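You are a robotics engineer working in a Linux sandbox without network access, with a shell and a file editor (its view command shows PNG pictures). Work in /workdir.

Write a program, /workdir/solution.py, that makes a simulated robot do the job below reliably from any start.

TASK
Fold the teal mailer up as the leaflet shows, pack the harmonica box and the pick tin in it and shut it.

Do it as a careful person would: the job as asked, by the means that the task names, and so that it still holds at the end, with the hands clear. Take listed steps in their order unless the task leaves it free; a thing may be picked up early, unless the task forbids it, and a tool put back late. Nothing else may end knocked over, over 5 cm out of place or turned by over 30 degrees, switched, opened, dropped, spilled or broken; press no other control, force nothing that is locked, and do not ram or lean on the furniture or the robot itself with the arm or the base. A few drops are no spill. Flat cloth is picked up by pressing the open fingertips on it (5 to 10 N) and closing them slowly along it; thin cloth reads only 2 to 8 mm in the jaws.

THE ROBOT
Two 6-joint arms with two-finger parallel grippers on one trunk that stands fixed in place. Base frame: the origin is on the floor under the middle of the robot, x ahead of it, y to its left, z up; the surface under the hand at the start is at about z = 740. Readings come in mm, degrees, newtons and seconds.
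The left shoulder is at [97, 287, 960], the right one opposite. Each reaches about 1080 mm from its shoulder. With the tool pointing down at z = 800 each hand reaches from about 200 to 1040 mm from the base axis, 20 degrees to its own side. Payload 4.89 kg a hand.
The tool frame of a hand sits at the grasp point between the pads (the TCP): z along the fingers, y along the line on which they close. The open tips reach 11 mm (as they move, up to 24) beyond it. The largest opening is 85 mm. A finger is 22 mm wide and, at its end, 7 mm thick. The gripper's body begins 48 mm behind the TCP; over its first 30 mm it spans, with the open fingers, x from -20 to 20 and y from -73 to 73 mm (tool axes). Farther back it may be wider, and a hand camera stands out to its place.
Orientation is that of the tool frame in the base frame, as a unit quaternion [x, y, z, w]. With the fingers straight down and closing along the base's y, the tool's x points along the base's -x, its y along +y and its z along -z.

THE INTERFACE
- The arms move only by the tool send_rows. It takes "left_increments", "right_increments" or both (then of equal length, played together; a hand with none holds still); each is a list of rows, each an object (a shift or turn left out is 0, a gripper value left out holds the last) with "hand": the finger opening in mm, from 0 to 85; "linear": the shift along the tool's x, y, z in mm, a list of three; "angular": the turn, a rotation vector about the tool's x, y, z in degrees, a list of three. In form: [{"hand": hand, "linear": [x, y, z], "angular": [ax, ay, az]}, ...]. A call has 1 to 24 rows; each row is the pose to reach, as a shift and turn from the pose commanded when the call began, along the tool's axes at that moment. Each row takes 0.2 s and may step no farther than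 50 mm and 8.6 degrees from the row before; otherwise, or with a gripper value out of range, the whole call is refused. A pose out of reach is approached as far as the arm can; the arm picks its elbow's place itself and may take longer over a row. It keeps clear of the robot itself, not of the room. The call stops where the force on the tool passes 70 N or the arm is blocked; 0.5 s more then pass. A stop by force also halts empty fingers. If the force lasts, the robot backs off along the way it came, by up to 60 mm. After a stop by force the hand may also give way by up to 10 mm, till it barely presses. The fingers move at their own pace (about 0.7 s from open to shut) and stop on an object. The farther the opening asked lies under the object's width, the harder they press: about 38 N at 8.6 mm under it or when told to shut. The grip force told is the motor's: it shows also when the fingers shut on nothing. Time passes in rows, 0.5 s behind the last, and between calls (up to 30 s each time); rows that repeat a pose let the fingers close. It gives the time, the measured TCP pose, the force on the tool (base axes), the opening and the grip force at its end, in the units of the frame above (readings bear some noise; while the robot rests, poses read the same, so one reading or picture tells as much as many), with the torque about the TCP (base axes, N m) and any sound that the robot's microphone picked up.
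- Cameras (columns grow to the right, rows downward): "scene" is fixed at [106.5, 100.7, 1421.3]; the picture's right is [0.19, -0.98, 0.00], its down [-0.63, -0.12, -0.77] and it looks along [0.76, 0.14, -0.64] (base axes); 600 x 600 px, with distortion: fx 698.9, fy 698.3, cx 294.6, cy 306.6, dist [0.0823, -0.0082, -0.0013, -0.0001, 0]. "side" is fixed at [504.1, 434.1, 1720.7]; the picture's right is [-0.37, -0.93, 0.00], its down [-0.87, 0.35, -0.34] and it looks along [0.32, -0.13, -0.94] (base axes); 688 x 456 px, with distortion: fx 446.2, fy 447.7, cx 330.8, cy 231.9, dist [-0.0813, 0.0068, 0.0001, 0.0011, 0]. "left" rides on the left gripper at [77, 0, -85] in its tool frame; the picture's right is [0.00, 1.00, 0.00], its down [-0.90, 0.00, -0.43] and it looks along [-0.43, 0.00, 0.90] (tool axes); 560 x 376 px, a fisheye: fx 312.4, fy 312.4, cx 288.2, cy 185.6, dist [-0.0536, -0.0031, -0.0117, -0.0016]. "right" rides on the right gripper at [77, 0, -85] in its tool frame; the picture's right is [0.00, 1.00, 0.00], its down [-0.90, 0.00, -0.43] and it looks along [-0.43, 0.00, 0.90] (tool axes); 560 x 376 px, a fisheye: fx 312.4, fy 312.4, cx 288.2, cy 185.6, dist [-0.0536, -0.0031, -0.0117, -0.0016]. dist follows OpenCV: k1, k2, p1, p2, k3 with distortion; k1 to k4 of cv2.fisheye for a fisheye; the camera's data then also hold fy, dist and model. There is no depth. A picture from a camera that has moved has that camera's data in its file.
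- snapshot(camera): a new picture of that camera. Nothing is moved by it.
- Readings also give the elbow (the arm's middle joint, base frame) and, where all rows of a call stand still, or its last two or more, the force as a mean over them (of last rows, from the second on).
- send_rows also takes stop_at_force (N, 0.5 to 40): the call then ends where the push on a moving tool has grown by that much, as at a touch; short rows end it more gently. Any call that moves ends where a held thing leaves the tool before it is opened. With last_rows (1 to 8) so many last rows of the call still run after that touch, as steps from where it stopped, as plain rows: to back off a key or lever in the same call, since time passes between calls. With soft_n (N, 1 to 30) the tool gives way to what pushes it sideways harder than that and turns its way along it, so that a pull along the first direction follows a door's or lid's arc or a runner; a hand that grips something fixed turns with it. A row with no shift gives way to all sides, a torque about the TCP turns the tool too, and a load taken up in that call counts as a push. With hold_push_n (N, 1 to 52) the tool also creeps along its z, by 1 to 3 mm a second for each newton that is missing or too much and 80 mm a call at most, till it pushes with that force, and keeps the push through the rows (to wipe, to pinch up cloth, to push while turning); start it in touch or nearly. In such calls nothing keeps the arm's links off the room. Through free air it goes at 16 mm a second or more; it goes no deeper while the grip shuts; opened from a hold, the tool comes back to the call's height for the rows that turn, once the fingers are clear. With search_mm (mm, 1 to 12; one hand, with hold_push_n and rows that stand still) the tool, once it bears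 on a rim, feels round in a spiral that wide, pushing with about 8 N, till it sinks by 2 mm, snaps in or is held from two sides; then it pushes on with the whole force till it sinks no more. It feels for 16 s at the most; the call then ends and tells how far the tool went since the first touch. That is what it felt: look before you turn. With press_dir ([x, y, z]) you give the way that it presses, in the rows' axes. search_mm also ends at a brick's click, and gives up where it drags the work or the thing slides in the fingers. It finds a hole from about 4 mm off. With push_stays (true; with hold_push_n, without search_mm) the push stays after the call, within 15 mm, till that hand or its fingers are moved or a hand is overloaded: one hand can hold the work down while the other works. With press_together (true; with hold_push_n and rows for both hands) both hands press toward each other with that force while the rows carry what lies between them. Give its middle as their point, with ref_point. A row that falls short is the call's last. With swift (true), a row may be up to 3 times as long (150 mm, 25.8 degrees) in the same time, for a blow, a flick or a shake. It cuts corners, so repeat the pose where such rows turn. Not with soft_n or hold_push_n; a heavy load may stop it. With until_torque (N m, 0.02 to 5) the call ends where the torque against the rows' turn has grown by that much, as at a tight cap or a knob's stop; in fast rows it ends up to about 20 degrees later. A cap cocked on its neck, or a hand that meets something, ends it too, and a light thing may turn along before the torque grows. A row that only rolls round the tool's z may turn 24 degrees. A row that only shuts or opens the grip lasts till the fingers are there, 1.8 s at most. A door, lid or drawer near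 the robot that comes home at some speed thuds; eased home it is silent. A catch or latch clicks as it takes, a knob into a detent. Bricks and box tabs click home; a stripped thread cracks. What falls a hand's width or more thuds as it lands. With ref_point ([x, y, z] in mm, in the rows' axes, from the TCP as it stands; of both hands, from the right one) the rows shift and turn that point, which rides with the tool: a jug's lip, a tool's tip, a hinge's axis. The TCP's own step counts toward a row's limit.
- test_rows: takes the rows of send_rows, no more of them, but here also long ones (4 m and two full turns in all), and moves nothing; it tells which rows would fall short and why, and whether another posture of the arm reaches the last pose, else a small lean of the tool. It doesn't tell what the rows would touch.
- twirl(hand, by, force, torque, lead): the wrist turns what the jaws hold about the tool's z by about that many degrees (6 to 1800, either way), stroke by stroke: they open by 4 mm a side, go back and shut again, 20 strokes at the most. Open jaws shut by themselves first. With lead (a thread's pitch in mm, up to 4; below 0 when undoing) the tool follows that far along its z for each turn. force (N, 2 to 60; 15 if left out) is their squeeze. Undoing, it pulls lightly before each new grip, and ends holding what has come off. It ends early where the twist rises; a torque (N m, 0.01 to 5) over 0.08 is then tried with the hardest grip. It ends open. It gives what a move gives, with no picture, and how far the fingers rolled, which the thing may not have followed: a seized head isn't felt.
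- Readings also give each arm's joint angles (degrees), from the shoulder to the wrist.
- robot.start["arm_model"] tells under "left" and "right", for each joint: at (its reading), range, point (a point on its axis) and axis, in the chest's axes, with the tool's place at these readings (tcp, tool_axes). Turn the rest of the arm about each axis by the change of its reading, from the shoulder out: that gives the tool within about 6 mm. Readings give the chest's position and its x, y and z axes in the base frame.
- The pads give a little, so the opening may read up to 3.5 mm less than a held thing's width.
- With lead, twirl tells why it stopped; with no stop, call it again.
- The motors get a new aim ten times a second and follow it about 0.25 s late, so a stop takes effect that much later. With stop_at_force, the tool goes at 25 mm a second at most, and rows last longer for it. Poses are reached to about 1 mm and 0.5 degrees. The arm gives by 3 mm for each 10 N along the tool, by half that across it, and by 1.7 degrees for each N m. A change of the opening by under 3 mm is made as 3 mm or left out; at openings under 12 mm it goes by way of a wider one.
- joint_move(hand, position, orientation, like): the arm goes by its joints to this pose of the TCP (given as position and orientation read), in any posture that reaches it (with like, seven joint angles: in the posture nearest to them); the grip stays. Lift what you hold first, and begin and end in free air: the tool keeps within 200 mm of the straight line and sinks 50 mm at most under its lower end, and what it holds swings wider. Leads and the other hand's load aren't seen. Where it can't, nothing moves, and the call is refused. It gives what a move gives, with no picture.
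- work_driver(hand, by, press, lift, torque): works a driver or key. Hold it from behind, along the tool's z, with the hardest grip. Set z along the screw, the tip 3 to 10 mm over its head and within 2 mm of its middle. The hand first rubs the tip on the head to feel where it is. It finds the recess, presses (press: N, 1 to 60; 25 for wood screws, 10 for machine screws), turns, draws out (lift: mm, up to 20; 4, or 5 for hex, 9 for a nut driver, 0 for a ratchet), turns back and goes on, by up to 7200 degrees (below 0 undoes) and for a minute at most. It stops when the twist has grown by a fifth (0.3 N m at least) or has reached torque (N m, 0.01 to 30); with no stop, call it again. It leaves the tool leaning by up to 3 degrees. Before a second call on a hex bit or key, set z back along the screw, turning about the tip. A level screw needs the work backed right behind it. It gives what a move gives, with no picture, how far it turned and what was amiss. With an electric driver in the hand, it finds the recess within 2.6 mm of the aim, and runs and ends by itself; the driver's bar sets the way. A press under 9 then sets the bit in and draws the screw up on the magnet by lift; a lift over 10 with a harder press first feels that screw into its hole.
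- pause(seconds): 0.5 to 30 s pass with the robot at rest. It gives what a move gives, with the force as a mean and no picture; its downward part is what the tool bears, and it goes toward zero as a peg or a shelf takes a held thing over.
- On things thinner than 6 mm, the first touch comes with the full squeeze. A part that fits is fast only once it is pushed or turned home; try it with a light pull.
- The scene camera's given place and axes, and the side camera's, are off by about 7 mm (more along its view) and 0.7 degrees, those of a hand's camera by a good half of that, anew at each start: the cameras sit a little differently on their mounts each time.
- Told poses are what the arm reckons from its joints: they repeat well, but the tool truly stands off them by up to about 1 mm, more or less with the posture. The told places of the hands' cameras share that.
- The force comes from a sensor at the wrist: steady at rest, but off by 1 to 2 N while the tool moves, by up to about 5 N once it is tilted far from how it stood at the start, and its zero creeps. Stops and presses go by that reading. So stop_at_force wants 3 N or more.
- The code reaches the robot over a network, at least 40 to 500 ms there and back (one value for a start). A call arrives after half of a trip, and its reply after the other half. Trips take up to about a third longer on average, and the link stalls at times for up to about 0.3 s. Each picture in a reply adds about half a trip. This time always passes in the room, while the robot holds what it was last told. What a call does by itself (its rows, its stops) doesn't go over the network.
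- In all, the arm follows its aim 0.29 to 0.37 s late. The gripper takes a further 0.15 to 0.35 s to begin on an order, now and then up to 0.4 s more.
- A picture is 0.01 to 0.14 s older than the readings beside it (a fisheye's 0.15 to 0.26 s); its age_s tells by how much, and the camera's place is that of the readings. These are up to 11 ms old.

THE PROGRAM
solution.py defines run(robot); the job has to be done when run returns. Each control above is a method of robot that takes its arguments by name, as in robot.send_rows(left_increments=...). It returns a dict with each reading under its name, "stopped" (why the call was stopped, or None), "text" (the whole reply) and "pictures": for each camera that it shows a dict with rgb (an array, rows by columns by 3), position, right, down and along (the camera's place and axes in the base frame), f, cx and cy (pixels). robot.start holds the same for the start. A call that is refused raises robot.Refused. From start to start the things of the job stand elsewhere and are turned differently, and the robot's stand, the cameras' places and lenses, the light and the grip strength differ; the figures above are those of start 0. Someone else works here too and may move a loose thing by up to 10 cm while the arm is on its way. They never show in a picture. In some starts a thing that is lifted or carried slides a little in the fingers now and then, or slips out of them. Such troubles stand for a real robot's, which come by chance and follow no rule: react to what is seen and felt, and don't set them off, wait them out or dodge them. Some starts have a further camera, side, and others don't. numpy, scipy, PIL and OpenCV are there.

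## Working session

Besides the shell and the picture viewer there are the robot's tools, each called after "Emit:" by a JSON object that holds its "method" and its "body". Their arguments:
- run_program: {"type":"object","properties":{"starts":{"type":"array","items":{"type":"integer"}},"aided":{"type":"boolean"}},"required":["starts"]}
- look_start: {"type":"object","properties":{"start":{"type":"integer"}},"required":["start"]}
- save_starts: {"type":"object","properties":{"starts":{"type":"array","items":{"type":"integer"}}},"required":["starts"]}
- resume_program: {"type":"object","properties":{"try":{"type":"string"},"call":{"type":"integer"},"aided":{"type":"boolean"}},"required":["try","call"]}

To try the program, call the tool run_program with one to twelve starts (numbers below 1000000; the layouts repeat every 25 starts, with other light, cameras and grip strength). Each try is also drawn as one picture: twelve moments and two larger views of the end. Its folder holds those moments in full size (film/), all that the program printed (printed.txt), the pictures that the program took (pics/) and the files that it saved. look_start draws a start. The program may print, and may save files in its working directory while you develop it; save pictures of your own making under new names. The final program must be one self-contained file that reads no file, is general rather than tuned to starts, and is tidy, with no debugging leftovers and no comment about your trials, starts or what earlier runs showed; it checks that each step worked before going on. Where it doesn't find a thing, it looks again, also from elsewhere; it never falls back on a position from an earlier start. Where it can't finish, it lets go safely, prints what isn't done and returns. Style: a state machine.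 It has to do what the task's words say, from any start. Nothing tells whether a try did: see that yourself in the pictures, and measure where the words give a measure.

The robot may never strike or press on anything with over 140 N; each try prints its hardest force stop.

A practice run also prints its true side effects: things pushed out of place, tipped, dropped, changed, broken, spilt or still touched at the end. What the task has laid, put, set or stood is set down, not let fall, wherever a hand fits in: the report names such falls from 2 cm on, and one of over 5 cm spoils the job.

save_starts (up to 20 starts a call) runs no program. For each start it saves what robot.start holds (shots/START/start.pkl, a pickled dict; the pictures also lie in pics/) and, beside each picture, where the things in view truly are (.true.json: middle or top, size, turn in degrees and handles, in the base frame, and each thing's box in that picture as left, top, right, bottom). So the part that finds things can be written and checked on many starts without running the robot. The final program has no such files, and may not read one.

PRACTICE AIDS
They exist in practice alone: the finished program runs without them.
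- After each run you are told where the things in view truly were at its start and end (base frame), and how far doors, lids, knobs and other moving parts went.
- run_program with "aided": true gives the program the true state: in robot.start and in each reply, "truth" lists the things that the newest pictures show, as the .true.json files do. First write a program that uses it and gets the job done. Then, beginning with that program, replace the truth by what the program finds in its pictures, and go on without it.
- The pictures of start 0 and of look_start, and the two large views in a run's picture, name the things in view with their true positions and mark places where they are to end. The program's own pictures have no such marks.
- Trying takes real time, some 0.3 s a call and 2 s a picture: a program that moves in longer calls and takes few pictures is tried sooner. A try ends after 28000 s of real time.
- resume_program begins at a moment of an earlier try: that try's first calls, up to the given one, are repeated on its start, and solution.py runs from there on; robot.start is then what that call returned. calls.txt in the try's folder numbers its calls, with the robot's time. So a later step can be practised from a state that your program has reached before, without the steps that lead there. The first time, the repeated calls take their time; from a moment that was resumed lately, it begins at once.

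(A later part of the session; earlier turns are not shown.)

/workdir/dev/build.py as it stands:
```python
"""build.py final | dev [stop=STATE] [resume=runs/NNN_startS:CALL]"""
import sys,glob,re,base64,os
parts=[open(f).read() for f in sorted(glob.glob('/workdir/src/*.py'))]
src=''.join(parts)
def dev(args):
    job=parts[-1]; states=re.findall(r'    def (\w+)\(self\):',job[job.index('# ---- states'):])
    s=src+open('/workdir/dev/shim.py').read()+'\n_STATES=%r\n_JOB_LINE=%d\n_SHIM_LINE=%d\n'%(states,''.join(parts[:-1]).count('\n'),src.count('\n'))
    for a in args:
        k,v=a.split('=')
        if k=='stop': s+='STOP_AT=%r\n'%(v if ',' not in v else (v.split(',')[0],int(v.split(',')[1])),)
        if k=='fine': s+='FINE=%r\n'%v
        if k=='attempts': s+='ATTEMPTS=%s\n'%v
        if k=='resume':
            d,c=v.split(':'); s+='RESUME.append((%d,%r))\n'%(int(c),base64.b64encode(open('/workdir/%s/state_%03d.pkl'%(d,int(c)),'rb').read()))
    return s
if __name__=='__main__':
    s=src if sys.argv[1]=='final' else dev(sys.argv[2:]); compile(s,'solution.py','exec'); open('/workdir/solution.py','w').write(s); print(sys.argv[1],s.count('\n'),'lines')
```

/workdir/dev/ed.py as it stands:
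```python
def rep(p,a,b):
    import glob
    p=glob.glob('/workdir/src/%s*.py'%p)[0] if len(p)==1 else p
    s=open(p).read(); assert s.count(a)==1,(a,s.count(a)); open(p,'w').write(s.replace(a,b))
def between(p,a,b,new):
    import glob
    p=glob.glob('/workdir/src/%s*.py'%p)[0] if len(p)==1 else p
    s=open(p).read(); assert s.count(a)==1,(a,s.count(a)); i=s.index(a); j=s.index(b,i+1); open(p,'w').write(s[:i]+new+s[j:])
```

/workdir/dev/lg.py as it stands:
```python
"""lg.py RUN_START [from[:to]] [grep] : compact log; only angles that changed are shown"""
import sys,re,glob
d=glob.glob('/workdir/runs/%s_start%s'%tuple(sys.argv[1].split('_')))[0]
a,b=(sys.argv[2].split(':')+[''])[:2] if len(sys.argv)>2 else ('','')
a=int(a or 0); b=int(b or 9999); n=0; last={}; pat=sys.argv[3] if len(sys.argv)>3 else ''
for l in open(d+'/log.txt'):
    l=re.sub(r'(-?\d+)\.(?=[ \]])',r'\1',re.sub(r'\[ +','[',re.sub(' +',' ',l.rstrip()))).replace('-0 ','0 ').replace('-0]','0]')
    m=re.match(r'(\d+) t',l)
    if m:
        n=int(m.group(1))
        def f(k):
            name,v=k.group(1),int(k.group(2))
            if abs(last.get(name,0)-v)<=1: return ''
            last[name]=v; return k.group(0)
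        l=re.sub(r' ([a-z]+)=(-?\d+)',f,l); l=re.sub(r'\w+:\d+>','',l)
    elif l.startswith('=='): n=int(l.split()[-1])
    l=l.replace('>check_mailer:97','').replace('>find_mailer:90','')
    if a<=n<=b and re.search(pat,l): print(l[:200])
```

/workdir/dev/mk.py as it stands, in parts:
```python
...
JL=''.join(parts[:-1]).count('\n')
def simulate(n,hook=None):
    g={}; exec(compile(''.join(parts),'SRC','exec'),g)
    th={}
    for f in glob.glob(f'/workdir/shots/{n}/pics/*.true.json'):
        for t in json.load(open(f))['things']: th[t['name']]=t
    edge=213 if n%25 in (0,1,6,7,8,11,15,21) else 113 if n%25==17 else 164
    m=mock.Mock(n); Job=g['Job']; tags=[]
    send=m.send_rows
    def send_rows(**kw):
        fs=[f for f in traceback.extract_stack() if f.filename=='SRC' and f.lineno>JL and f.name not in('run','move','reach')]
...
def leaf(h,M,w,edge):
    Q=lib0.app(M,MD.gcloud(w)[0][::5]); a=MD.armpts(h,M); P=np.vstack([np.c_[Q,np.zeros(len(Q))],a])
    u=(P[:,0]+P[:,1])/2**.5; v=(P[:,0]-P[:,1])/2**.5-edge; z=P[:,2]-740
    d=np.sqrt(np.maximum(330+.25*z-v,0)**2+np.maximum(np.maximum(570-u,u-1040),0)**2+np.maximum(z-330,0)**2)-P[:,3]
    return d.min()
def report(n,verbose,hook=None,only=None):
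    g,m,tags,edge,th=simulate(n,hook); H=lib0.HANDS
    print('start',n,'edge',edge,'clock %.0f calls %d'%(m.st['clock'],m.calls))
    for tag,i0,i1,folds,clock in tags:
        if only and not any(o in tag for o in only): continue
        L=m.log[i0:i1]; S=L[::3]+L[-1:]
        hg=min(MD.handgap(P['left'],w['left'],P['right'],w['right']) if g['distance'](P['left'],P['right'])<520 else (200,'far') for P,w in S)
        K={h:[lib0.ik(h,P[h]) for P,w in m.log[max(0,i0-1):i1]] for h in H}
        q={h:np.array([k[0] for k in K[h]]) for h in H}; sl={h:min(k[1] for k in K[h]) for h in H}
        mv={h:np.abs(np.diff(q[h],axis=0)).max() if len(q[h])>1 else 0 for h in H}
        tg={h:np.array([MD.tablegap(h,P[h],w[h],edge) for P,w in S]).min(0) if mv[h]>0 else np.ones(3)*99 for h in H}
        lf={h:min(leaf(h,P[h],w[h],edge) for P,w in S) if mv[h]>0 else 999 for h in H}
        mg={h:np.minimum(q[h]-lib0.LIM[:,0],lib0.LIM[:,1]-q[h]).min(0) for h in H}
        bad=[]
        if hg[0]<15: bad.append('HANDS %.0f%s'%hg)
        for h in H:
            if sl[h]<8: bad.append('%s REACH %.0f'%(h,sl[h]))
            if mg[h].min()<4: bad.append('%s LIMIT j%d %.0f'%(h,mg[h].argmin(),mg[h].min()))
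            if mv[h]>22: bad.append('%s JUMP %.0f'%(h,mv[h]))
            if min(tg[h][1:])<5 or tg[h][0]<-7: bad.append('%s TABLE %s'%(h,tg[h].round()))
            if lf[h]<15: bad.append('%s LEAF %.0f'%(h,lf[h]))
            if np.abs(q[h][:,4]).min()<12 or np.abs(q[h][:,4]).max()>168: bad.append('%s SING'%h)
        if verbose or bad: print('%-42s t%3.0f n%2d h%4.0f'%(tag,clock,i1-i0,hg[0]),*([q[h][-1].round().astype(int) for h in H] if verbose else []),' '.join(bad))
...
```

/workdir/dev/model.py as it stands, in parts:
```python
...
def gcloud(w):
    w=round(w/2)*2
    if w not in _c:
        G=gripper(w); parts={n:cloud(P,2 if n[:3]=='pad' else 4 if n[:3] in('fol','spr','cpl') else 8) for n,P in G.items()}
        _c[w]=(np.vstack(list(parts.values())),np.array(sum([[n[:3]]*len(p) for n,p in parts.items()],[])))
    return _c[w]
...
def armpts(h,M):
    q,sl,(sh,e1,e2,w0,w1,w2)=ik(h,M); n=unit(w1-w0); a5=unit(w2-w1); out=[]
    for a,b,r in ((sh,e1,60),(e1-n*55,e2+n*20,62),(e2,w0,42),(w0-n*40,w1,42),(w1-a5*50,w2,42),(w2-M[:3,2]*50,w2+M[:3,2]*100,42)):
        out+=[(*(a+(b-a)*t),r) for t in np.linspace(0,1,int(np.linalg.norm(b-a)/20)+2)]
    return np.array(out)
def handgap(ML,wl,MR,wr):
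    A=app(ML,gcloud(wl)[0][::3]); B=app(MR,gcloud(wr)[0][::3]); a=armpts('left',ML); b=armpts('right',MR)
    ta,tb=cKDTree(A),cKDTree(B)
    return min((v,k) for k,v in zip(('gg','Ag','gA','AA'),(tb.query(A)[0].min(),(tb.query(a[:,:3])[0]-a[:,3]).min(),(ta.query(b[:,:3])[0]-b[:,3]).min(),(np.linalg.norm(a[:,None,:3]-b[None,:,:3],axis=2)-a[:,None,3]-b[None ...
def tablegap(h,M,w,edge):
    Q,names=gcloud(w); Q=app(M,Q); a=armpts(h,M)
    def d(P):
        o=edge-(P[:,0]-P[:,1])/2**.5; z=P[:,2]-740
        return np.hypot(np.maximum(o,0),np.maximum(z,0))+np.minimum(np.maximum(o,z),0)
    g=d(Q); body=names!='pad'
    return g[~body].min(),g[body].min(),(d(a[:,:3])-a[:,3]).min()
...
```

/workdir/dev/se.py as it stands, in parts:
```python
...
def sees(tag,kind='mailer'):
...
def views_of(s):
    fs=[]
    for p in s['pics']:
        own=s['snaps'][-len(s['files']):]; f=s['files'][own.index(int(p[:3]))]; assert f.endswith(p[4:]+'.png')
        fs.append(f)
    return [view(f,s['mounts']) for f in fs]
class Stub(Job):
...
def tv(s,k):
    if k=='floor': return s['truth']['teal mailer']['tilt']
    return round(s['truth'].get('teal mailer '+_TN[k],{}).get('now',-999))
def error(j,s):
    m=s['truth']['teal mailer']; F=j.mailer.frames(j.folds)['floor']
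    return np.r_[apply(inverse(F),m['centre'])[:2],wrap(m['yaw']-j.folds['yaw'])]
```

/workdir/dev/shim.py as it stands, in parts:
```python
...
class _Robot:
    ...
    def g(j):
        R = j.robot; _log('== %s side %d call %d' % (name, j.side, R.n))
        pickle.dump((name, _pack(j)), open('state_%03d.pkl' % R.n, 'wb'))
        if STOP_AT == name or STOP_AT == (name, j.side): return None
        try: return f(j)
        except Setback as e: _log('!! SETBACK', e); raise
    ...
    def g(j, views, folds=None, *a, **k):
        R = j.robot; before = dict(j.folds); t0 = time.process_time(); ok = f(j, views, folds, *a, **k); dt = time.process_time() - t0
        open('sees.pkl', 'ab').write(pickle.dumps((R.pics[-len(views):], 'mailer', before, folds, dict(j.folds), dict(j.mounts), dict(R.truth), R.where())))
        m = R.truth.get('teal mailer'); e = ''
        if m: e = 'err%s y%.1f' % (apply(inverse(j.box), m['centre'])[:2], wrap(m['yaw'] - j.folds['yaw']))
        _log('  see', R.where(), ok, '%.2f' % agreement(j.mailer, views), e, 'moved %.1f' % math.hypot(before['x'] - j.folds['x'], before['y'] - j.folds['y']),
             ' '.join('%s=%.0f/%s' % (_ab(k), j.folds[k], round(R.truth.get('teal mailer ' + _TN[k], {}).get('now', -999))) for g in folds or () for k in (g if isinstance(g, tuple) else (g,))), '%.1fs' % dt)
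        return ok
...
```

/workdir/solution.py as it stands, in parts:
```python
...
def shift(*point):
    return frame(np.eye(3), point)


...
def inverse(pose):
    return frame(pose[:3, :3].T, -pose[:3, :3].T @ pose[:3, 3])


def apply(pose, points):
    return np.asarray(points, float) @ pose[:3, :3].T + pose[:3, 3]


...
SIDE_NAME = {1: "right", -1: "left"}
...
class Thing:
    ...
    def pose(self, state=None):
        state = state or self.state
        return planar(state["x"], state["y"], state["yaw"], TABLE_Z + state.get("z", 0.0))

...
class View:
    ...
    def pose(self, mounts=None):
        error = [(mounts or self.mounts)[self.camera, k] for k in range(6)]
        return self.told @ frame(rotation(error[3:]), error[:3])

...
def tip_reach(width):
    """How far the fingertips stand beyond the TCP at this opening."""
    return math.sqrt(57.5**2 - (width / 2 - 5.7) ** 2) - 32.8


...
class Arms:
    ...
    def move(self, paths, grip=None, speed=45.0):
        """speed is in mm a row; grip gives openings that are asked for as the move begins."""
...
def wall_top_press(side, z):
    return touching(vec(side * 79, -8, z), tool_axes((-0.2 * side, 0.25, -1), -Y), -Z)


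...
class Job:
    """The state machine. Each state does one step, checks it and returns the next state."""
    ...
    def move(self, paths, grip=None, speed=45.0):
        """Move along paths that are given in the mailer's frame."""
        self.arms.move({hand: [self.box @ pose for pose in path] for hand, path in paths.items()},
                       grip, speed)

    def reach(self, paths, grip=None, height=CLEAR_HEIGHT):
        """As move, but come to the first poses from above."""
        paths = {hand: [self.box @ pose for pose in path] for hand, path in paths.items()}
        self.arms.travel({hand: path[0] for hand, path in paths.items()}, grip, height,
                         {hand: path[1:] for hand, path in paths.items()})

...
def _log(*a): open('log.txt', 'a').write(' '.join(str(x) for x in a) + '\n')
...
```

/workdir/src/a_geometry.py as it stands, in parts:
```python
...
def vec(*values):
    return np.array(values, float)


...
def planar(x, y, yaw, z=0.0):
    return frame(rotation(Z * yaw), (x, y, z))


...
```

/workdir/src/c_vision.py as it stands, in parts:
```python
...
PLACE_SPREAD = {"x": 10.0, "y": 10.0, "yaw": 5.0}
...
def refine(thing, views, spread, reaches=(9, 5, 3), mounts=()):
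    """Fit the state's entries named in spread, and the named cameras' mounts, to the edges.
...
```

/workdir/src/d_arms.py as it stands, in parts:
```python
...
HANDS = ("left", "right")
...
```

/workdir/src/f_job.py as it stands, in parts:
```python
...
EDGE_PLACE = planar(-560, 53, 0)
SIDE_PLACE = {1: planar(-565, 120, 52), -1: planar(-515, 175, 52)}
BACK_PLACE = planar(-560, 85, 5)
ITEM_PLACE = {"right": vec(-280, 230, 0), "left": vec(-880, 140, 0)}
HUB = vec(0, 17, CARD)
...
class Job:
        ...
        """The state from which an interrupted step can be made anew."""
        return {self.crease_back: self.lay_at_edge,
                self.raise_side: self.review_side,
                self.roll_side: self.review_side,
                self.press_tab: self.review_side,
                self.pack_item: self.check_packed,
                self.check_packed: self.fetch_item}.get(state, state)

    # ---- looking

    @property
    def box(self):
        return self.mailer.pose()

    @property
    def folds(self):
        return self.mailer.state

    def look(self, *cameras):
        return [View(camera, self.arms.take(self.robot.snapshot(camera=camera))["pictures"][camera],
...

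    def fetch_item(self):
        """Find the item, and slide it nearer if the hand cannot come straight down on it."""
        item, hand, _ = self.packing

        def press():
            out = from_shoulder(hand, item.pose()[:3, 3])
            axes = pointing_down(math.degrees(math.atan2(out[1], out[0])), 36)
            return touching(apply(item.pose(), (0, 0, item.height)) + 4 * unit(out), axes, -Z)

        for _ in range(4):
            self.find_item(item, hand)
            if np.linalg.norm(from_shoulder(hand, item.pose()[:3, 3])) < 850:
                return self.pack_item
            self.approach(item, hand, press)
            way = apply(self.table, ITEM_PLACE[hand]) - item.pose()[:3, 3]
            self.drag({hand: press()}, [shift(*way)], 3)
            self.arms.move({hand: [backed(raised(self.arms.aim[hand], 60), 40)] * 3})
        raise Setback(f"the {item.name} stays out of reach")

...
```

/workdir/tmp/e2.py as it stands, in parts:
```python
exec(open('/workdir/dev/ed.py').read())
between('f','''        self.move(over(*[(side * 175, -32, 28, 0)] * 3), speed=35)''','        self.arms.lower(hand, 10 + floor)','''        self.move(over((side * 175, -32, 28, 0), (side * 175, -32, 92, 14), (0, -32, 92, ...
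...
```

View /workdir/tmp/a.png

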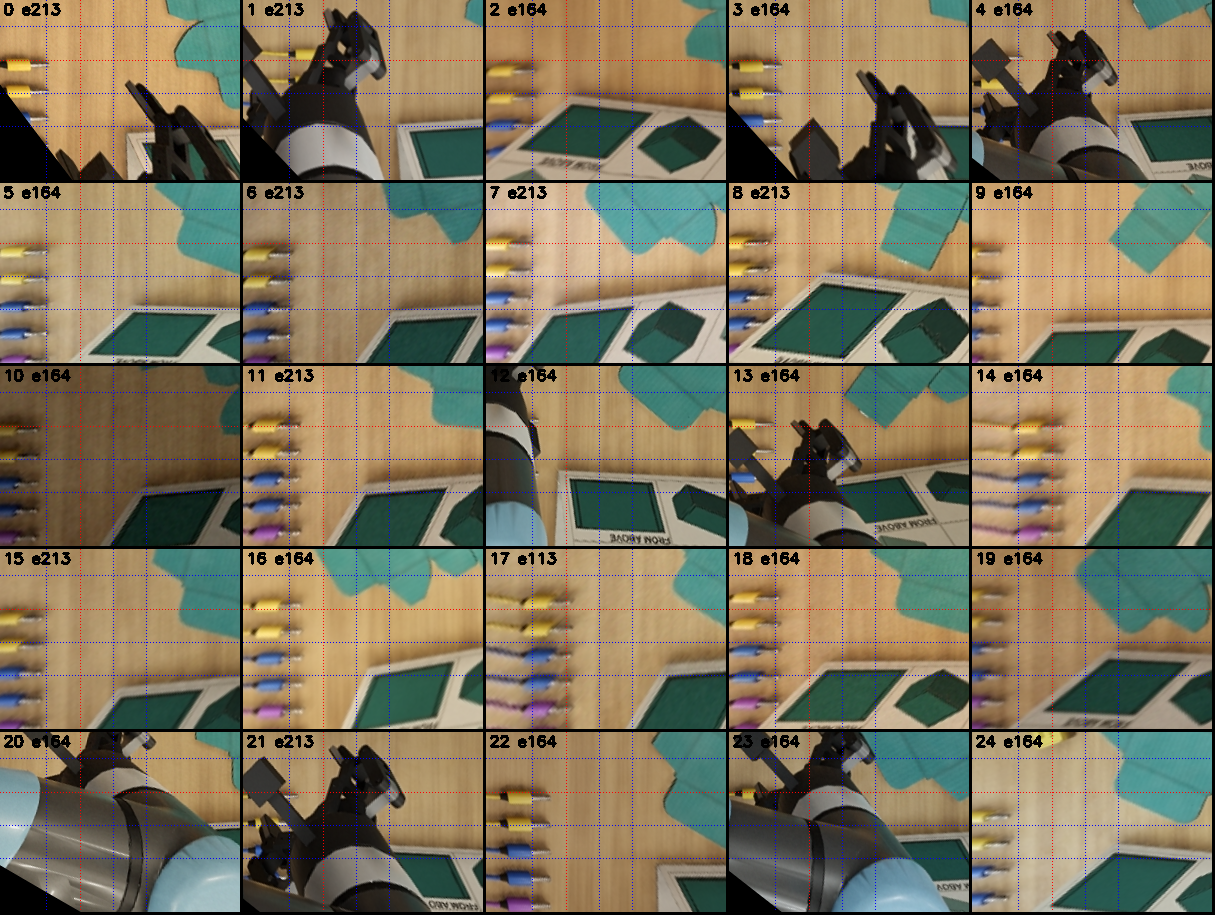

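```bash
cd /workdir
python3 - <<'E'
exec(open('/workdir/dev/ed.py').read())
rep('/workdir/dev/mk.py',"""    return d.min()
""","""    d2=np.sqrt(np.maximum(385+.2*z-v,0)**2+np.maximum(np.maximum(475-u,u-1040),0)**2+np.maximum(z-330,0)**2)-P[:,3]
    return min(d.min(),d2.min())
""")
rep('/workdir/dev/mk.py',"if lf[h]<15:","if lf[h]<LEAF:")
rep('/workdir/dev/mk.py',"def simulate(","LEAF=35\ndef simulate(")
# move the property above the states
s=open('/workdir/src/f_job.py').read()
i=s.index('    @property\n    def packing'); j=s.index('    def fetch_item'); blk=s[i:j]; s=s[:i]+s[j:]
s=s.replace('    # ---- looking\n',blk+'    # ---- looking\n'); open('/workdir/src/f_job.py','w').write(s)
E
python3 dev/mk.py 0,12,17 2>&1 | tail -50
```

```text
The mailer is packed and shut.
start 0 edge 213 clock 325 calls 123
fold_ears:372                              t 88 n22 h 121 right LEAF -42
raise_back:462                             t126 n15 h 207 right LEAF 4
raise_back:463                             t132 n24 h  77 right LEAF 13
fold_wings:523                             t214 n 7 h 109 right LEAF -3
fold_wings:524>roll_wing:509               t218 n15 h  85 right LEAF -22
fold_wings:524>roll_wing:511               t220 n 4 h  83 right LEAF -20
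fold_wings:527                             t221 n 2 h  84 right LEAF -16
fold_wings:527                             t224 n 7 h  94 right LEAF -8
fold_wings:529                             t225 n 4 h 296 right LEAF -28
find_mailer:103>hover:76                   t229 n16 h 183 right LEAF 0
The mailer is packed and shut.
start 12 edge 164 clock 335 calls 126
fold_ears:372                              t 98 n22 h 121 right LEAF -42
raise_back:462                             t136 n15 h 207 right LEAF 4
raise_back:463                             t142 n24 h  77 right LEAF 13
fold_wings:523                             t224 n 7 h 109 right LEAF -3
fold_wings:524>roll_wing:509               t228 n15 h  85 right LEAF -22
fold_wings:524>roll_wing:511               t230 n 4 h  83 right LEAF -20
fold_wings:527                             t231 n 2 h  84 right LEAF -16
fold_wings:527                             t234 n 7 h  94 right LEAF -8
fold_wings:529                             t235 n 4 h 296 right LEAF -28
find_mailer:103>hover:76                   t239 n16 h 183 right LEAF 0
The mailer is packed and shut.
start 17 edge 113 clock 338 calls 126
fold_ears:372                              t 98 n22 h 121 right LEAF -42
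raise_back:462                             t136 n15 h 207 right LEAF 4
raise_back:463                             t141 n24 h  77 right LEAF 13
fold_wings:523                             t224 n 7 h 109 right LEAF -3
fold_wings:524>roll_wing:509               t228 n15 h  85 right LEAF -22
fold_wings:524>roll_wing:511               t230 n 4 h  83 right LEAF -20
fold_wings:527                             t231 n 2 h  84 right LEAF -16
fold_wings:527                             t234 n 7 h  94 right LEAF -8
fold_wings:529                             t235 n 4 h 296 right LEAF -28
find_mailer:103>hover:76                   t239 n16 h 183 right LEAF 0
```

```bash
cd /workdir && cat > dev/sp.py <<'E'
"""place search: prints per-stage min gaps (leaflet, tin, leads) and kinematic flags"""
import sys; sys.path.insert(0,'/workdir/dev')
import mk, lib0, model as MD, numpy as np, io, contextlib, collections
from multiprocessing import Pool
def cloud(h,M,w,edge):
    Q=lib0.app(M,MD.gcloud(w)[0][::3]); P=np.vstack([np.c_[Q,np.zeros(len(Q))],MD.armpts(h,M)])
    return (P[:,0]+P[:,1])/2**.5,(P[:,0]-P[:,1])/2**.5-edge,P[:,2]-740,P[:,3]
def ev(a):
    n,places=a
    def hook(g,job,m):
        for k,v in places.items():
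            if k in (1,-1): g['SIDE_PLACE'][k]=g['planar'](*v)
            elif k=='tin': g['ITEM_PLACE']['right']=g['vec'](*v,0)
            else: g[k]=g['planar'](*v)
    with contextlib.redirect_stdout(io.StringIO()): g,m,tags,edge,th=mk.simulate(n,hook)
    tin=g['ITEM_PLACE']['right']; out=collections.OrderedDict(); flags=set(); H=lib0.HANDS
    for tag,i0,i1,folds,clock in tags:
        st=tag.split(':')[0]
        if st in('survey','approach','pick','park_tin','drag','lay_at_edge'): continue
        st=st+('R' if folds['right top']==0 or st=='raise_back' else 'L' if folds['right wing']==0 else 'E')
        L=m.log[i0:i1]; S=L[::2]+L[-1:]; o=out.setdefault(st,[999,999])
        for h in H:
            K=[lib0.ik(h,P[h]) for P,w in m.log[max(0,i0-1):i1]]; q=np.array([k[0] for k in K]); mv=np.abs(np.diff(q,axis=0)).max() if len(q)>1 else 0
            if mv==0: continue
            mg=np.minimum(q-lib0.LIM[:,0],lib0.LIM[:,1]-q).min(0)
            if min(k[1] for k in K)<8: flags.add('%s:%sREACH'%(st,h[0]))
            if mg.min()<4: flags.add('%s:%sLIM%d'%(st,h[0],mg.argmin()))
            if mv>20: flags.add('%s:%sJUMP'%(st,h[0]))
            if np.abs(q[:,4]).min()<14 or np.abs(q[:,4]).max()>166: flags.add('%s:%sSING'%(st,h[0]))
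            for P,w in S:
                o[0]=min(o[0],mk.leaf(h,P[h],w[h],edge)); u,v,z,r=cloud(h,P[h],w[h],edge)
                if 'pack' not in st and st[-1]!='E' or 'wing' in st: o[1]=min(o[1],(np.hypot(np.maximum(np.hypot(u+tin[0],v-tin[1])-36,0),np.maximum(z-17,0))-r).min())
                t=MD.tablegap(h,P[h],w[h],edge)
                if min(t[1:])<5: flags.add('%s:%sTABLE'%(st,h[0]))
        for P,w in S[::2]:
            if g['distance'](P['left'],P['right'])<520 and MD.handgap(P['left'],w['left'],P['right'],w['right'])[0]<15: flags.add(st+':HANDS')
    return out,flags
def search(cands,starts=(0,17)):
    with Pool(8) as p: R=p.map(ev,[(n,c) for c in cands for n in starts])
    for i,c in enumerate(cands):
        r=R[i*len(starts):(i+1)*len(starts)]; fl=set().union(*[x[1] for x in r]); ks=r[0][0]
        lf={k:min(x[0].get(k,[999])[0] for x in r) for k in ks}; tn={k:min(x[0].get(k,[999,999])[1] for x in r) for k in ks}
        print(c,'\n   leaf',' '.join('%s=%.0f'%kv for kv in lf.items() if kv[1]<45),'| tin',' '.join('%s=%.0f'%kv for kv in tn.items() if kv[1]<35),'|',' '.join(sorted(fl)))
E
cat > tmp/t.py <<'E'
import sys; sys.path.insert(0,'/workdir/dev')
from sp import *
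if __name__=='__main__':
    search([{}]+[{1:a,-1:b,'BACK_PLACE':c,'tin':(-235,160)} for a,b,c in (
     ((-530,110,45),(-480,130,45),(-540,75,0)),
     ((-530,105,38),(-480,125,38),(-520,70,0)),
     ((-550,100,30),(-500,120,30),(-540,70,-5)),
     ((-490,115,52),(-450,140,52),(-500,75,5)),
     ((-500,110,42),(-460,120,42),(-500,70,-5)),
    )])
E
nproc; time python3 tmp/t.py
```

```text
2
{} 
   leaf fold_earsR=-42 raise_sideR=44 raise_backR=4 fold_wingsL=-31 find_mailerE=0 | tin crease_backR=20 | fold_earsR:lJUMP
{1: (-530, 110, 45), -1: (-480, 130, 45), 'BACK_PLACE': (-540, 75, 0), 'tin': (-235, 160)} 
   leaf fold_earsR=15 raise_backR=45 fold_wingsL=2 find_mailerE=24 | tin  | fold_earsR:lJUMP raise_sideR:lJUMP raise_sideR:lLIM2
{1: (-530, 105, 38), -1: (-480, 125, 38), 'BACK_PLACE': (-520, 70, 0), 'tin': (-235, 160)} 
   leaf fold_earsR=44 fold_wingsL=32 | tin  | fold_earsR:lJUMP raise_sideR:lLIM2
{1: (-550, 100, 30), -1: (-500, 120, 30), 'BACK_PLACE': (-540, 70, -5), 'tin': (-235, 160)} 
   leaf  | tin fold_earsR=12 | fold_earsR:lJUMP fold_wingsL:rJUMP
{1: (-490, 115, 52), -1: (-450, 140, 52), 'BACK_PLACE': (-500, 75, 5), 'tin': (-235, 160)} 
   leaf fold_earsR=12 fold_wingsL=0 find_mailerE=14 | tin  | fold_earsR:lJUMP raise_sideR:lJUMP raise_sideR:lLIM2
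{1: (-500, 110, 42), -1: (-460, 120, 42), 'BACK_PLACE': (-500, 70, -5), 'tin': (-235, 160)} 
   leaf fold_earsR=42 fold_wingsL=35 | tin fold_earsR=28 | fold_earsR:lJUMP raise_sideR:lJUMP raise_sideR:lLIM2
real	0m30.346s
user	0m59.538s
sys	0m0.347s
```

```bash
cd /workdir && sed -i "s/if mg.min()<4: flags.add('%s:%sLIM%d'%(st,h\[0\],mg.argmin()))/if mg.min()<6: flags.add('%s:%sLIM%d=%.0f@%d'%(st,h[0],mg.argmin(),mg.min(),edge))/; s/if mv>20: flags.add('%s:%sJUMP'%(st,h\[0\]))/if mv>20: flags.add('%s:%sJUMP%.0f@%d'%(st,h[0],mv,edge))/" dev/sp.py && cat > tmp/t.py <<'E'
import sys; sys.path.insert(0,'/workdir/dev')
from sp import *
if __name__=='__main__':
    search([{}]+[{1:a,-1:b,'BACK_PLACE':c,'tin':(-220,150)} for a,b,c in (
     ((-530,120,35),(-480,125,35),(-520,80,0)),
     ((-545,115,33),(-470,135,33),(-530,80,0)),
     ((-520,130,33),(-460,125,38),(-510,85,0)),
     ((-535,125,30),(-490,115,35),(-520,85,-5)),
    )],(0,12,17))
E
time python3 tmp/t.py; grep -n LIM dev/lib0.py | head -3
```

```text
{} 
   leaf fold_earsR=-42 raise_sideR=44 raise_backR=4 fold_wingsL=-31 find_mailerE=0 | tin crease_backR=19 | fold_earsR:lJUMP21@213 raise_sideR:lLIM2=5@113
{1: (-530, 120, 35), -1: (-480, 125, 35), 'BACK_PLACE': (-520, 80, 0), 'tin': (-220, 150)} 
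   leaf fold_earsR=42 | tin  | fold_earsR:lJUMP21@213
{1: (-545, 115, 33), -1: (-470, 135, 33), 'BACK_PLACE': (-530, 80, 0), 'tin': (-220, 150)} 
   leaf fold_earsR=45 | tin  | fold_earsR:lJUMP21@213
{1: (-520, 130, 33), -1: (-460, 125, 38), 'BACK_PLACE': (-510, 85, 0), 'tin': (-220, 150)} 
   leaf  | tin  | fold_earsR:lJUMP21@213
{1: (-535, 125, 30), -1: (-490, 115, 35), 'BACK_PLACE': (-520, 85, -5), 'tin': (-220, 150)} 
   leaf fold_wingsL=41 | tin fold_earsR=33 | fold_earsR:lJUMP21@213
33:LIM=np.array([[-170,170],[-95,112],[2,164],[-66,273],[-170,170],[-175,175]],float)
88:                if sl<3 or (q<LIM[:,0]).any() or (q>LIM[:,1]).any(): print('IK?',h,q,sl); break
real	0m43.567s
user	1m25.732s
sys	0m0.344s
```

```bash
cd /workdir && python3 - <<'E'
exec(open('/workdir/dev/ed.py').read())
rep('f','''{1: planar(-565, 120, 52), -1: planar(-515, 175, 52)}''','''{1: planar(-525, 125, 33), -1: planar(-475, 128, 35)}''')
rep('f','BACK_PLACE = planar(-560, 85, 5)','BACK_PLACE = planar(-515, 82, 0)')
rep('f','vec(-280, 230, 0)','vec(-220, 150, 0)')
E
cat > tmp/x1.py <<'E'
exec(open('/workdir/dev/se.py').read())
import collections
tags=[d[14:17]+'_'+d.split('start')[1] for d in sorted(glob.glob('/workdir/runs/03[01]_start*'))]
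R=collections.defaultdict(list)
for tag in tags:
    for s in sees(tag):
        w=s['where'].split(':')[0]
        if 'check_mailer' not in s['where'] or w not in('raise_side','fold_ears','raise_back','change_hands','hold_at'): continue
        side='right' if s['before']['left front ear']==0 and w!='change_hands' else 'left'
        if w=='hold_at' and s['before']['right top']>0: side='late'
        V=views_of(s); free=[f for g in (s['folds'] or {}) for f in (g if isinstance(g,tuple) else (g,))]
        def fit(views,st,free):
            j=Stub(st); refine(j.mailer,views,{**PLACE_SPREAD,**dict.fromkeys(free,8.)}); return error(j,s)[0]
        tr={**s['after'],**{k:tv(s,k) for k in _TN if tv(s,k)>-900}}
        allf=[k for k in _TN]
        R[w,side].append([error(Stub(s['after']),s)[0],fit(V,tr,[]),fit(V,s['after'],allf)]+[fit([v],s['after'],free) for v in V])
print('cols: as-is, true angles, all free, scene, left, right')
for k,v in R.items():
    v=np.array(v); print(k,len(v),'mean',v.mean(0),'sd',v.std(0),'max',np.abs(v).max(0))
E
time python3 tmp/x1.py
```

```text
cols: as-is, true angles, all free, scene, left, right
('hold_at', 'right') 21 mean [0.6 0.5 0.4 0.6 1.2 0.6] sd [0.8 0.8 0.9 0.8 1.9 0.9] max [1.8 1.7 2.1 1.9 5.1 2.3]
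('fold_ears', 'right') 21 mean [0.8 0.8 0.7 0.9 0.6 0.9] sd [1.1 1.1 1.  1.3 3.1 1.1] max [3.9 4.  3.4 3.2 6.  4. ]
('raise_side', 'right') 23 mean [ 1.6  1.6  1.8  2.1 -0.3  1.9] sd [1.  1.  1.1 1.8 2.1 1.1] max [3.5 3.7 4.4 7.5 5.3 4.5]
('hold_at', 'late') 41 mean [0.5 0.4 0.5 0.2 0.1 0.5] sd [0.9 1.  0.7 1.1 1.5 1. ] max [3.1 3.4 2.3 2.4 6.3 3.4]
('raise_back', 'right') 23 mean [ 1.1  1.8  2.2 -0.8 -0.6  3.1] sd [1.9 1.7 1.8 1.2 1.4 1.8] max [7.4 7.5 7.8 2.9 4.3 7.6]
('change_hands', 'left') 20 mean [ 0.8  0.9  1.   0.3 -0.7  0.8] sd [1.  1.  0.9 0.9 1.  1. ] max [2.7 2.5 2.6 1.8 2.9 2.6]
('fold_ears', 'left') 23 mean [0.5 0.8 0.8 0.3 0.6 0.5] sd [1.3 1.2 1.2 1.1 1.9 1.2] max [2.8 2.7 2.9 2.6 2.7 2.6]
('raise_side', 'left') 19 mean [ 0.7  0.8  0.8 -0.6  0.   0.9] sd [0.6 0.7 0.7 1.2 0.7 0.8] max [1.9 1.8 1.9 3.2 1.3 2.4]
real	1m15.415s
user	1m14.845s
sys	0m0.675s
```

```bash
cd /workdir && for s in 031_114 031_109; do n=$(grep 'roll_side side -1' runs/${s/_/_start}/log.txt | head -1 | sed 's/.*call //'); python3 dev/lg.py $s $n:$((n+13)) | cut -c1-125; done
```

```text
== roll_side side -1 call 109
110 t184 roll_side:403 box[2 1 2] y0 t0 L[0 0 1] R[0 1 1] w0.0/2.8 lo=89 lt=70
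111 t185 roll_side:408 box[2 1 2] y0 t0 L[0 0 0] R[0 1 1] w33.9/2.8 lfe=90 lt=77
112 t187 roll_side:409 box[2 1 2] y0 t0 L[1 1 2] R[-3 1 2] w33.9/2.8 lt=99 li=53
113 t188 roll_side:411 box[0 2 2] y0 t0 L[7 0 0] R[-6 2 2] w20.6/2.8 lt=90 li=73
114 t189 roll_side:412 box[0 2 3] y0 t1 L[5 0 -2] R[-6 2 3] w10.8/2.8 lt=70 li=108
115 t190 roll_side:413 box[0 2 3] y0 t1 L[5 0 -1] R[-5 2 3] w9.1/2.8
116 t191 roll_side:416 box[1 1 2] y0 t0 L[3 -1 9] R[-4 1 2] w9.1/2.8 lt=72
117 t193 roll_side:417 box[2 1 2] y0 t0 L[1 1 0] R[-1 1 1] w19.6/2.8 lt=78 li=101
118 t194 roll_side:418 box[2 1 2] y0 t0 L[0 1 -1] R[-1 1 1] w19.6/2.8
== press_tab side -1 call 118
119 t196 press_tab:424 box[2 1 2] y0 t0 L[1 0 0] R[-1 1 1] w0.0/2.8
120 t198 press_tab:426 box[2 1 2] y0 t0 L[1 0 0] R[-2 1 1] w0.0/2.8 lt=95 li=85 click
121 t200 press_tab:430 box[1 0 2] y0 t0 L[1 0 0] R[-2 1 1] w0.0/2.8 b=89
 see press_tab:431>check_mailer:104 True 0.98 err[1.9 -1 ] y1.0 moved 1.4 lo=92/90 lt=84/95 li=96/85 0.1s
== roll_side side -1 call 153
154 t248 roll_side:403 box[4 0 3] y0 t1 L[0 2 1] R[0 -1 0] w0.0/3.0 lo=90 lt=69
155 t250 roll_side:408 box[4 0 3] y0 t1 L[0 1 1] R[0 -1 0] w34.0/3.0 lt=77
156 t252 roll_side:409 box[4 0 3] y0 t1 L[1 1 2] R[-2 -1 0] w34.0/3.0 lt=99 li=54
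157 t253 roll_side:411 box[2 0 3] y0 t0 L[6 1 0] R[-7 0 1] w20.0/3.0 lt=86 li=79
158 t254 roll_side:412 box[2 0 5] y0 t0 L[2 1 -1] R[-2 -1 1] w9.6/3.0 lt=75 li=106 stopped in row 2 (left hand): the held thi
159 t256 roll_side:412 box[2 0 6] y0 t1 L[6 0 -3] R[-6 0 3] w10.0/3.3
160 t257 roll_side:413 box[2 0 5] y0 t0 L[7 0 0] R[-7 1 3] w9.6/3.3
161 t258 roll_side:416 box[3 0 2] y0 t1 L[7 -2 6] R[-8 2 -1] w9.6/3.0 li=104
162 t260 roll_side:417 box[5 -1 3] y0 t1 L[1 1 0] R[-2 0 0] w19.6/3.0 lt=81 li=98 click
163 t261 roll_side:418 box[5 -1 3] y0 t1 L[0 1 0] R[-1 0 1] w19.6/3.0
== press_tab side -1 call 163
164 t263 press_tab:424 box[5 -1 3] y0 t1 L[1 0 0] R[-1 0 1] w0.0/3.0
165 t265 press_tab:426 box[5 -1 3] y0 t1 L[0 1 -1] R[-1 0 1] w0.0/3.0 lt=95 li=84
166 t267 press_tab:430 box[5 -1 3] y0 t1 L[1 1 -1] R[-1 0 1] w0.0/3.0 l=7
 see press_tab:431>check_mailer:104 True 0.99 err[2.5 0.7] y0.8 moved 2.9 lo=93/90 lt=84/95 li=96/84 0.1s
```

```bash
cd /workdir && python3 - <<'E'
import re,glob
for d in sorted(glob.glob('/workdir/runs/03[01]_start*')):
    L=open(d+'/log.txt').read().split('\n'); out=[]
    for i,l in enumerate(L):
        m=re.match(r'== press_tab side (-?1)',l)
        if m:
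            s='r' if m.group(1)=='1' else 'l'
            rows=[]
            for x in L[i+1:]:
                if not re.match(r'\d+ t',x): break
                rows.append(x)
            g=lambda x:(re.search(s+r't=(-?\d+)',x) or [0,'?'])[1]+('c' if 'click' in x else '')
            b=re.search(r'box\[(.*?)\]',rows[0]).group(1).split()
            out.append('%s x%s z%s: %s'%(s,b[0],b[2],'>'.join(g(x) for x in rows)))
    print(d[14:].replace('_start','_'),' | '.join(out))
E
```

```text
030_0 r x0. z2.: 79>82c>82 | l x-1. z2.: 78>83c>83
030_15 r x-0. z2.: 78>82c>82 | l x-0. z2.: 78>86c>86
030_17 r x-0. z2.: 42>42>42>40>40 | r x1. z2.: 74>81c>81 | l x-2. z2.: 78>85c>85
030_23 r x-0. z2.: 79>82c>82 | l x-2. z2.: 79>84c>84
030_29 r x0. z2.: 80>82c>82 | l x-0. z2.: 80>82>82
030_35 r x3. z2.: 79>84c>84 | l x1. z3.: 80>95c>95
030_6 r x0. z2.: 79>82c>82 | l x-0. z2.: 79>85c>85
030_8 r x-0. z2.: 78>82c>82 | l x-1. z2.: 78>84c>84
031_101 r x2. z2.: 80>81>81 | l x-1. z2.: 80>85>85
031_103 r x-0. z2.: 78>82c>82 | l x-1. z2.: 80>86>86
031_105 r x-1. z2.: 79>82c>82 | l x-1. z2.: 78>85c>85
031_107 r x-0. z2.: 78>82c>82 | l x-2. z2.: 78>83c>83
031_109 r x1. z3.: 78>84c>84 | l x5. z3.: 81>95>95
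031_111 r x-0. z2.: 79>82c>82 | l x-0. z2.: 80>85>85
031_112 r x2. z2.: 79>83c>83 | l x1. z2.: 79>95c>95
031_114 r x2. z2.: 79>82c>82 | l x2. z2.: 79>95c>95
031_116 r x0. z2.: 79>82c>82
031_118 r x-1. z2.: 78>83c>83 | l x-1. z2.: 78>86c>86
031_119 r x-1. z2.: 80>82c>82 | l x-0. z2.: 78>82c>82
031_120 r x-1. z2.: 79>82c>82 | l x-1. z2.: 80>83>83
```

```bash
cd /workdir && grep '== press_tab' runs/031_start111/log.txt; C=$(grep '== press_tab side 1' runs/031_start111/log.txt | sed 's/.*call //'); python3 dev/build.py dev resume=runs/031_start111:$C && cat >> solution.py <<'E'

def press_tab(self):
    side, hand = self.side, SIDE_NAME[self.side]
    P=lambda x,z: shift(side*(x-79),0,0) @ wall_top_press(side, z)
    self.reach({hand: [P(88,74)] * 2}, {hand: 0}, height=0)
    for x in (88,86,84,82.5,81,79.5,78,76.5,75,73):
        self.move({hand: [P(x,72), P(x,55), P(x,55), P(x,55)]}, speed=12)
        _log('x',x,'tip',apply(inverse(self.box)@self.arms.pose(hand),(0,0,tip_reach(0))))
        self.move({hand: [P(x,72)]}, speed=20)
    return None
Job.press_tab=press_tab
E
echo $C
```

```text
== press_tab side 1 call 68
== press_tab side -1 call 117
dev 1445 lines
68
```

Emit:
{"method": "resume_program", "body": {"try": "runs/031_start111", "call": 68, "aided": true}}

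```text
start 111: the program ran to its end; ended at 139 s after 21 calls; force stops 0; side effects: mo mailer front is still touched; picture: runs/032_start111/film.png
truly, at the start (base frame, mm): teal mailer middle [748.0, 294.0, 741.0], turned -141.0 degrees; harmonica box middle [1043.0, 561.0, 750.0], turned -22.0 degrees; teal mailer inside top [751.0, 291.0, 743.0], turned -141.0 degrees; pick tin middle [600.0, 32.0, 748.0], turned -162.0 degrees; yellow patch plug middle [689.0, -103.0, 747.0], turned -43.0 degrees; yellow patch plug middle [717.0, -131.0, 747.0], turned -43.0 degrees; yellow patch lead middle [616.0, -205.0, 743.0]; blue patch plug middle [746.0, -159.0, 747.0], turned -43.0 degrees; teal mailer right inner wall middle [608.0, 180.0, 741.0], turned to -0.0 degrees (shut 90.0, open 0.0); teal mailer right wall top middle [634.0, 200.0, 741.0], turned to -0.0 degrees (shut 90.0, open 0.0); blue patch lead middle [673.0, -261.0, 743.0]; blue patch plug middle [774.0, -188.0, 747.0], turned -43.0 degrees; teal mailer right front ear middle [624.0, 289.0, 741.0], turned to -0.0 degrees (shut 90.0, open 0.0); teal mailer right lid wing middle [770.0, 119.0, 741.0], turned to 0.0 degrees (shut 90.0, open 0.0); teal mailer right back ear middle [718.0, 174.0, 741.0], turned to 0.0 degrees (shut 90.0, open 0.0); teal mailer right outer wall middle [660.0, 222.0, 741.0], turned to -0.0 degrees (shut 90.0, open 0.0)
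truly, at the end (base frame, mm): teal mailer middle [635.0, 165.0, 742.0], turned -83.0 degrees; harmonica box middle [1043.0, 561.0, 750.0], turned -22.0 degrees; teal mailer inside top [639.0, 166.0, 743.0], turned -83.0 degrees; pick tin middle [511.0, -114.0, 748.0], turned -110.0 degrees; teal mailer right wall top middle [645.0, 86.0, 802.0], turned to 94.9 degrees (shut 90.0, open 0.0); teal mailer left front ear middle [577.0, 258.0, 770.0], turned to 0.1 degrees (shut 90.0, open 0.0); teal mailer front wall middle [590.0, 160.0, 772.0], turned to 89.9 degrees (shut 90.0, open 0.0); teal mailer right inner wall middle [644.0, 89.0, 772.0], turned to 84.5 degrees (shut 90.0, open 0.0); teal mailer right outer wall middle [645.0, 82.0, 772.0], turned to 89.5 degrees (shut 90.0, open 0.0); teal mailer right front ear middle [619.0, 82.0, 771.0], turned to 89.4 degrees (shut 90.0, open 0.0); teal mailer right back ear middle [702.0, 93.0, 774.0], turned to 89.0 degrees (shut 90.0, open 0.0); teal mailer left outer wall middle [621.0, 278.0, 742.0], turned to 0.7 degrees (shut 90.0, open 0.0); teal mailer left wall top middle [616.0, 312.0, 742.0], turned to -0.0 degrees (shut 90.0, open 0.0); teal mailer back wall middle [705.0, 174.0, 759.0], turned to 35.6 degrees (shut 90.0, open 0.0); teal mailer left back ear middle [691.0, 272.0, 758.0], turned to 0.1 degrees (shut 90.0, open 0.0); teal mailer right lid wing middle [776.0, 88.0, 802.0], turned to 0.1 degrees (shut 90.0, open 0.0)
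truly, parts that move: teal mailer right inner wall turns from 90 (shut) to 0 (open) degrees: -0 at the start, -0 to 109.3 on the way, 84.5 at the end; teal mailer right wall top turns from 90 (shut) to 0 (open) degrees: -0 at the start, -0 to 100 on the way, 94.9 at the end; teal mailer right front ear turns from 90 (shut) to 0 (open) degrees: -0 at the start, -0 to 89.9 on the way, 89.4 at the end; teal mailer right lid wing turns from 90 (shut) to 0 (open) degrees: 0 at the start, 0 to 0.1 on the way, 0.1 at the end; teal mailer right back ear turns from 90 (shut) to 0 (open) degrees: 0 at the start, 0 to 89.9 on the way, 89 at the end; teal mailer right outer wall turns from 90 (shut) to 0 (open) degrees: -0 at the start, -0 to 90.4 on the way, 89.5 at the end; teal mailer back wall turns from 90 (shut) to 0 (open) degrees: -0 at the start, -0 to 57.4 on the way, 35.6 at the end; teal mailer lid turns from 90 (shut) to 0 (open) degrees: -0 at the start, -0.2 to 0.5 on the way, -0.2 at the end
Not done: folding the mailer, packing the pick tin, packing the harmonica box, shutting the lid
t=139 f=90 b=36 lfe=0 lbe=0 lo=1 lt=-0 rfe=89 rbe=89 rw=0 ro=90 rt=95 ri=84
```

```bash
cd /workdir; python3 dev/lg.py 032_111 | sed 's/^\([0-9]*\) t[0-9]* /\1 /; s/ w[0-9.]*\/0.0//' | cut -c1-110
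```

```text
== press_tab side 1 call 68
69 box[0 1 2] y0 t0 L[-1 1 6] R[-1 0 0] f=90 b=36 rfe=89 rbe=89 ro=90 rt=79 ri=100
70 box[0 1 1] y0 t0 L[0 1 7] R[-1 -2 14] rt=81 ri=98 click
x 88 tip [81.1 2.8 66 ]
71 box[0 1 2] y0 t0 L[1 1 7] R[-1 0 0]
72 box[0 1 1] y0 t0 L[-1 2 6] R[-1 -6 15] rt=83 ri=96
x 86 tip [79.2 2.3 66.1]
73 box[0 1 2] y0 t0 L[1 1 7] R[-1 -1 0]
74 box[0 1 1] y0 t0 L[-1 1 6] R[-1 -3 14] rt=87 ri=93
x 84 tip [77.3 2.8 65.9]
75 box[0 1 2] y0 t0 L[0 1 6] R[-1 -1 0]
76 box[0 1 1] y0 t0 L[0 1 6] R[-1 -3 14] rt=93 ri=86
x 82.5 tip [76.1 2.4 65.5]
77 box[0 1 2] y0 t0 L[1 0 7] R[-1 -1 1]
78 box[0 1 1] y0 t0 L[-1 1 7] R[-1 -3 13]
x 81 tip [74.8 3.4 65.3]
79 box[0 1 2] y0 t0 L[-1 0 6] R[0 0 1]
80 box[0 1 1] y0 t0 L[-1 1 6] R[0 -2 11] rt=95
x 79.5 tip [72.9 2.7 64.5]
81 box[0 1 2] y0 t0 L[-1 1 6] R[-1 -1 0] ri=84
82 box[0 1 1] y0 t0 L[0 1 6] R[-5 0 7]
x 78 tip [70.2 3.4 62.4]
83 box[0 1 2] y0 t0 L[1 1 6] R[-1 0 1]
84 box[0 1 1] y0 t0 L[1 1 6] R[-4 0 5]
x 76.5 tip [69.6 2.9 60.9]
85 box[0 1 2] y0 t0 L[1 2 6] R[-1 0 0]
86 box[0 1 1] y0 t0 L[1 1 6] R[-2 0 4]
x 75 tip [69.1 3.2 61.1]
87 box[0 1 2] y0 t0 L[-1 1 6] R[-1 0 0]
88 box[0 1 1] y0 t0 L[0 1 6] R[-1 -1 6]
x 73 tip [67.5 3.5 61 ]
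89 box[0 1 2] y0 t0 L[0 1 7] R[-1 0 1]
```

```bash
cd /workdir
python3 - <<'E'
import re,glob
for d in sorted(glob.glob('/workdir/runs/03[01]_start*')):
    L=open(d+'/log.txt').read().split('\n'); out=[]
    for i,l in enumerate(L):
        m=re.match(r'== roll_side side (-?1)',l)
        if m:
            s='r' if m.group(1)=='1' else 'l'
            rows=[x for x in L[i+1:i+4] if re.match(r'\d+ t',x)]
            g=lambda x:'/'.join((re.search(' '+s+k+r'=(-?\d+)',x) or [0,'?'])[1] for k in 'oti')
            b=re.search(r'box\[(.*?)\]',rows[0]).group(1).split()
            out.append('%s x%s %s'%(s,b[0][:-1],' > '.join(g(x) for x in rows)))
    print(d[14:].replace('_start','_'),' | '.join(out))
E
```

```text
030_0 r x-2 88/74/? > 90/77/4 > 90/100/51 | l x-1 89/69/? > 90/76/4 > 90/99/49
030_15 r x-2 86/72/? > 90/74/3 > 90/99/50 | l x-0 90/71/3 > 90/77/4 > 90/99/49
030_17 r x-1 89/58/16 > 90/64/19 > 88/78/73 | r x-1 59/56/56 > 52/51/57 > 52/51/57 | l x-2 90/74/? > 90/78/4 > 90/99/49
030_23 r x-1 88/71/? > 90/75/4 > 90/100/49 | l x-1 89/71/3 > 90/77/4 > 90/99/50
030_29 r x-1 88/78/? > 90/79/4 > 90/100/50 | l x1 90/68/? > 90/76/4 > 90/99/51
030_35 r x2 88/74/3 > 90/77/4 > 90/100/48 | l x3 89/65/? > 90/75/4 > 90/99/53
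030_6 r x-1 88/74/? > 90/76/4 > 90/100/49 | l x1 89/73/3 > 90/77/4 > 90/99/50
030_8 r x-1 87/74/? > 90/76/4 > 90/100/51 | l x-1 89/72/? > 90/77/4 > 90/99/49
031_101 r x-0 87/73/? > 90/75/4 > 90/100/49 | l x0 88/71/3 > 90/76/4 > 90/99/50
031_103 r x-1 88/74/? > 90/77/4 > 90/100/50 | l x-0 89/74/3 > 90/78/4 > 90/99/50
031_105 r x-2 87/73/? > 90/76/3 > 90/100/52 | l x-1 89/73/3 > 90/77/4 > 90/99/50
031_107 r x-1 88/72/? > 90/75/4 > 90/100/49 | l x-1 90/69/3 > 90/76/4 > 90/99/49
031_109 r x5 77/74/24 > 78/74/24 > 78/92/12 | r x-4 92/81/8 > 52/53/8 > 52/53/8 | l x4 90/69/? > 90/77/4 > 90/99/54
031_111 r x-1 87/73/? > 90/76/3 > 90/100/51 | l x-0 89/72/3 > 90/77/4 > 90/99/49
031_112 r x1 88/76/? > 90/78/4 > 90/100/48 | l x3 90/66/? > 90/75/4 > 90/99/52
031_114 r x1 87/74/? > 90/76/4 > 90/100/48 | l x2 89/70/? > 90/77/4 > 90/99/53
031_116 r x-1 87/73/? > 90/76/3 > 90/100/50
031_118 r x-2 87/73/? > 90/76/3 > 90/100/51 | l x-1 88/73/3 > 90/77/4 > 90/99/50
031_119 r x-2 87/72/? > 90/76/3 > 90/100/51 | l x1 89/70/3 > 90/76/4 > 90/99/51
031_120 r x-2 87/72/? > 90/75/3 > 90/99/51 | l x-1 80/73/22 > 83/72/21 > 90/99/50
```

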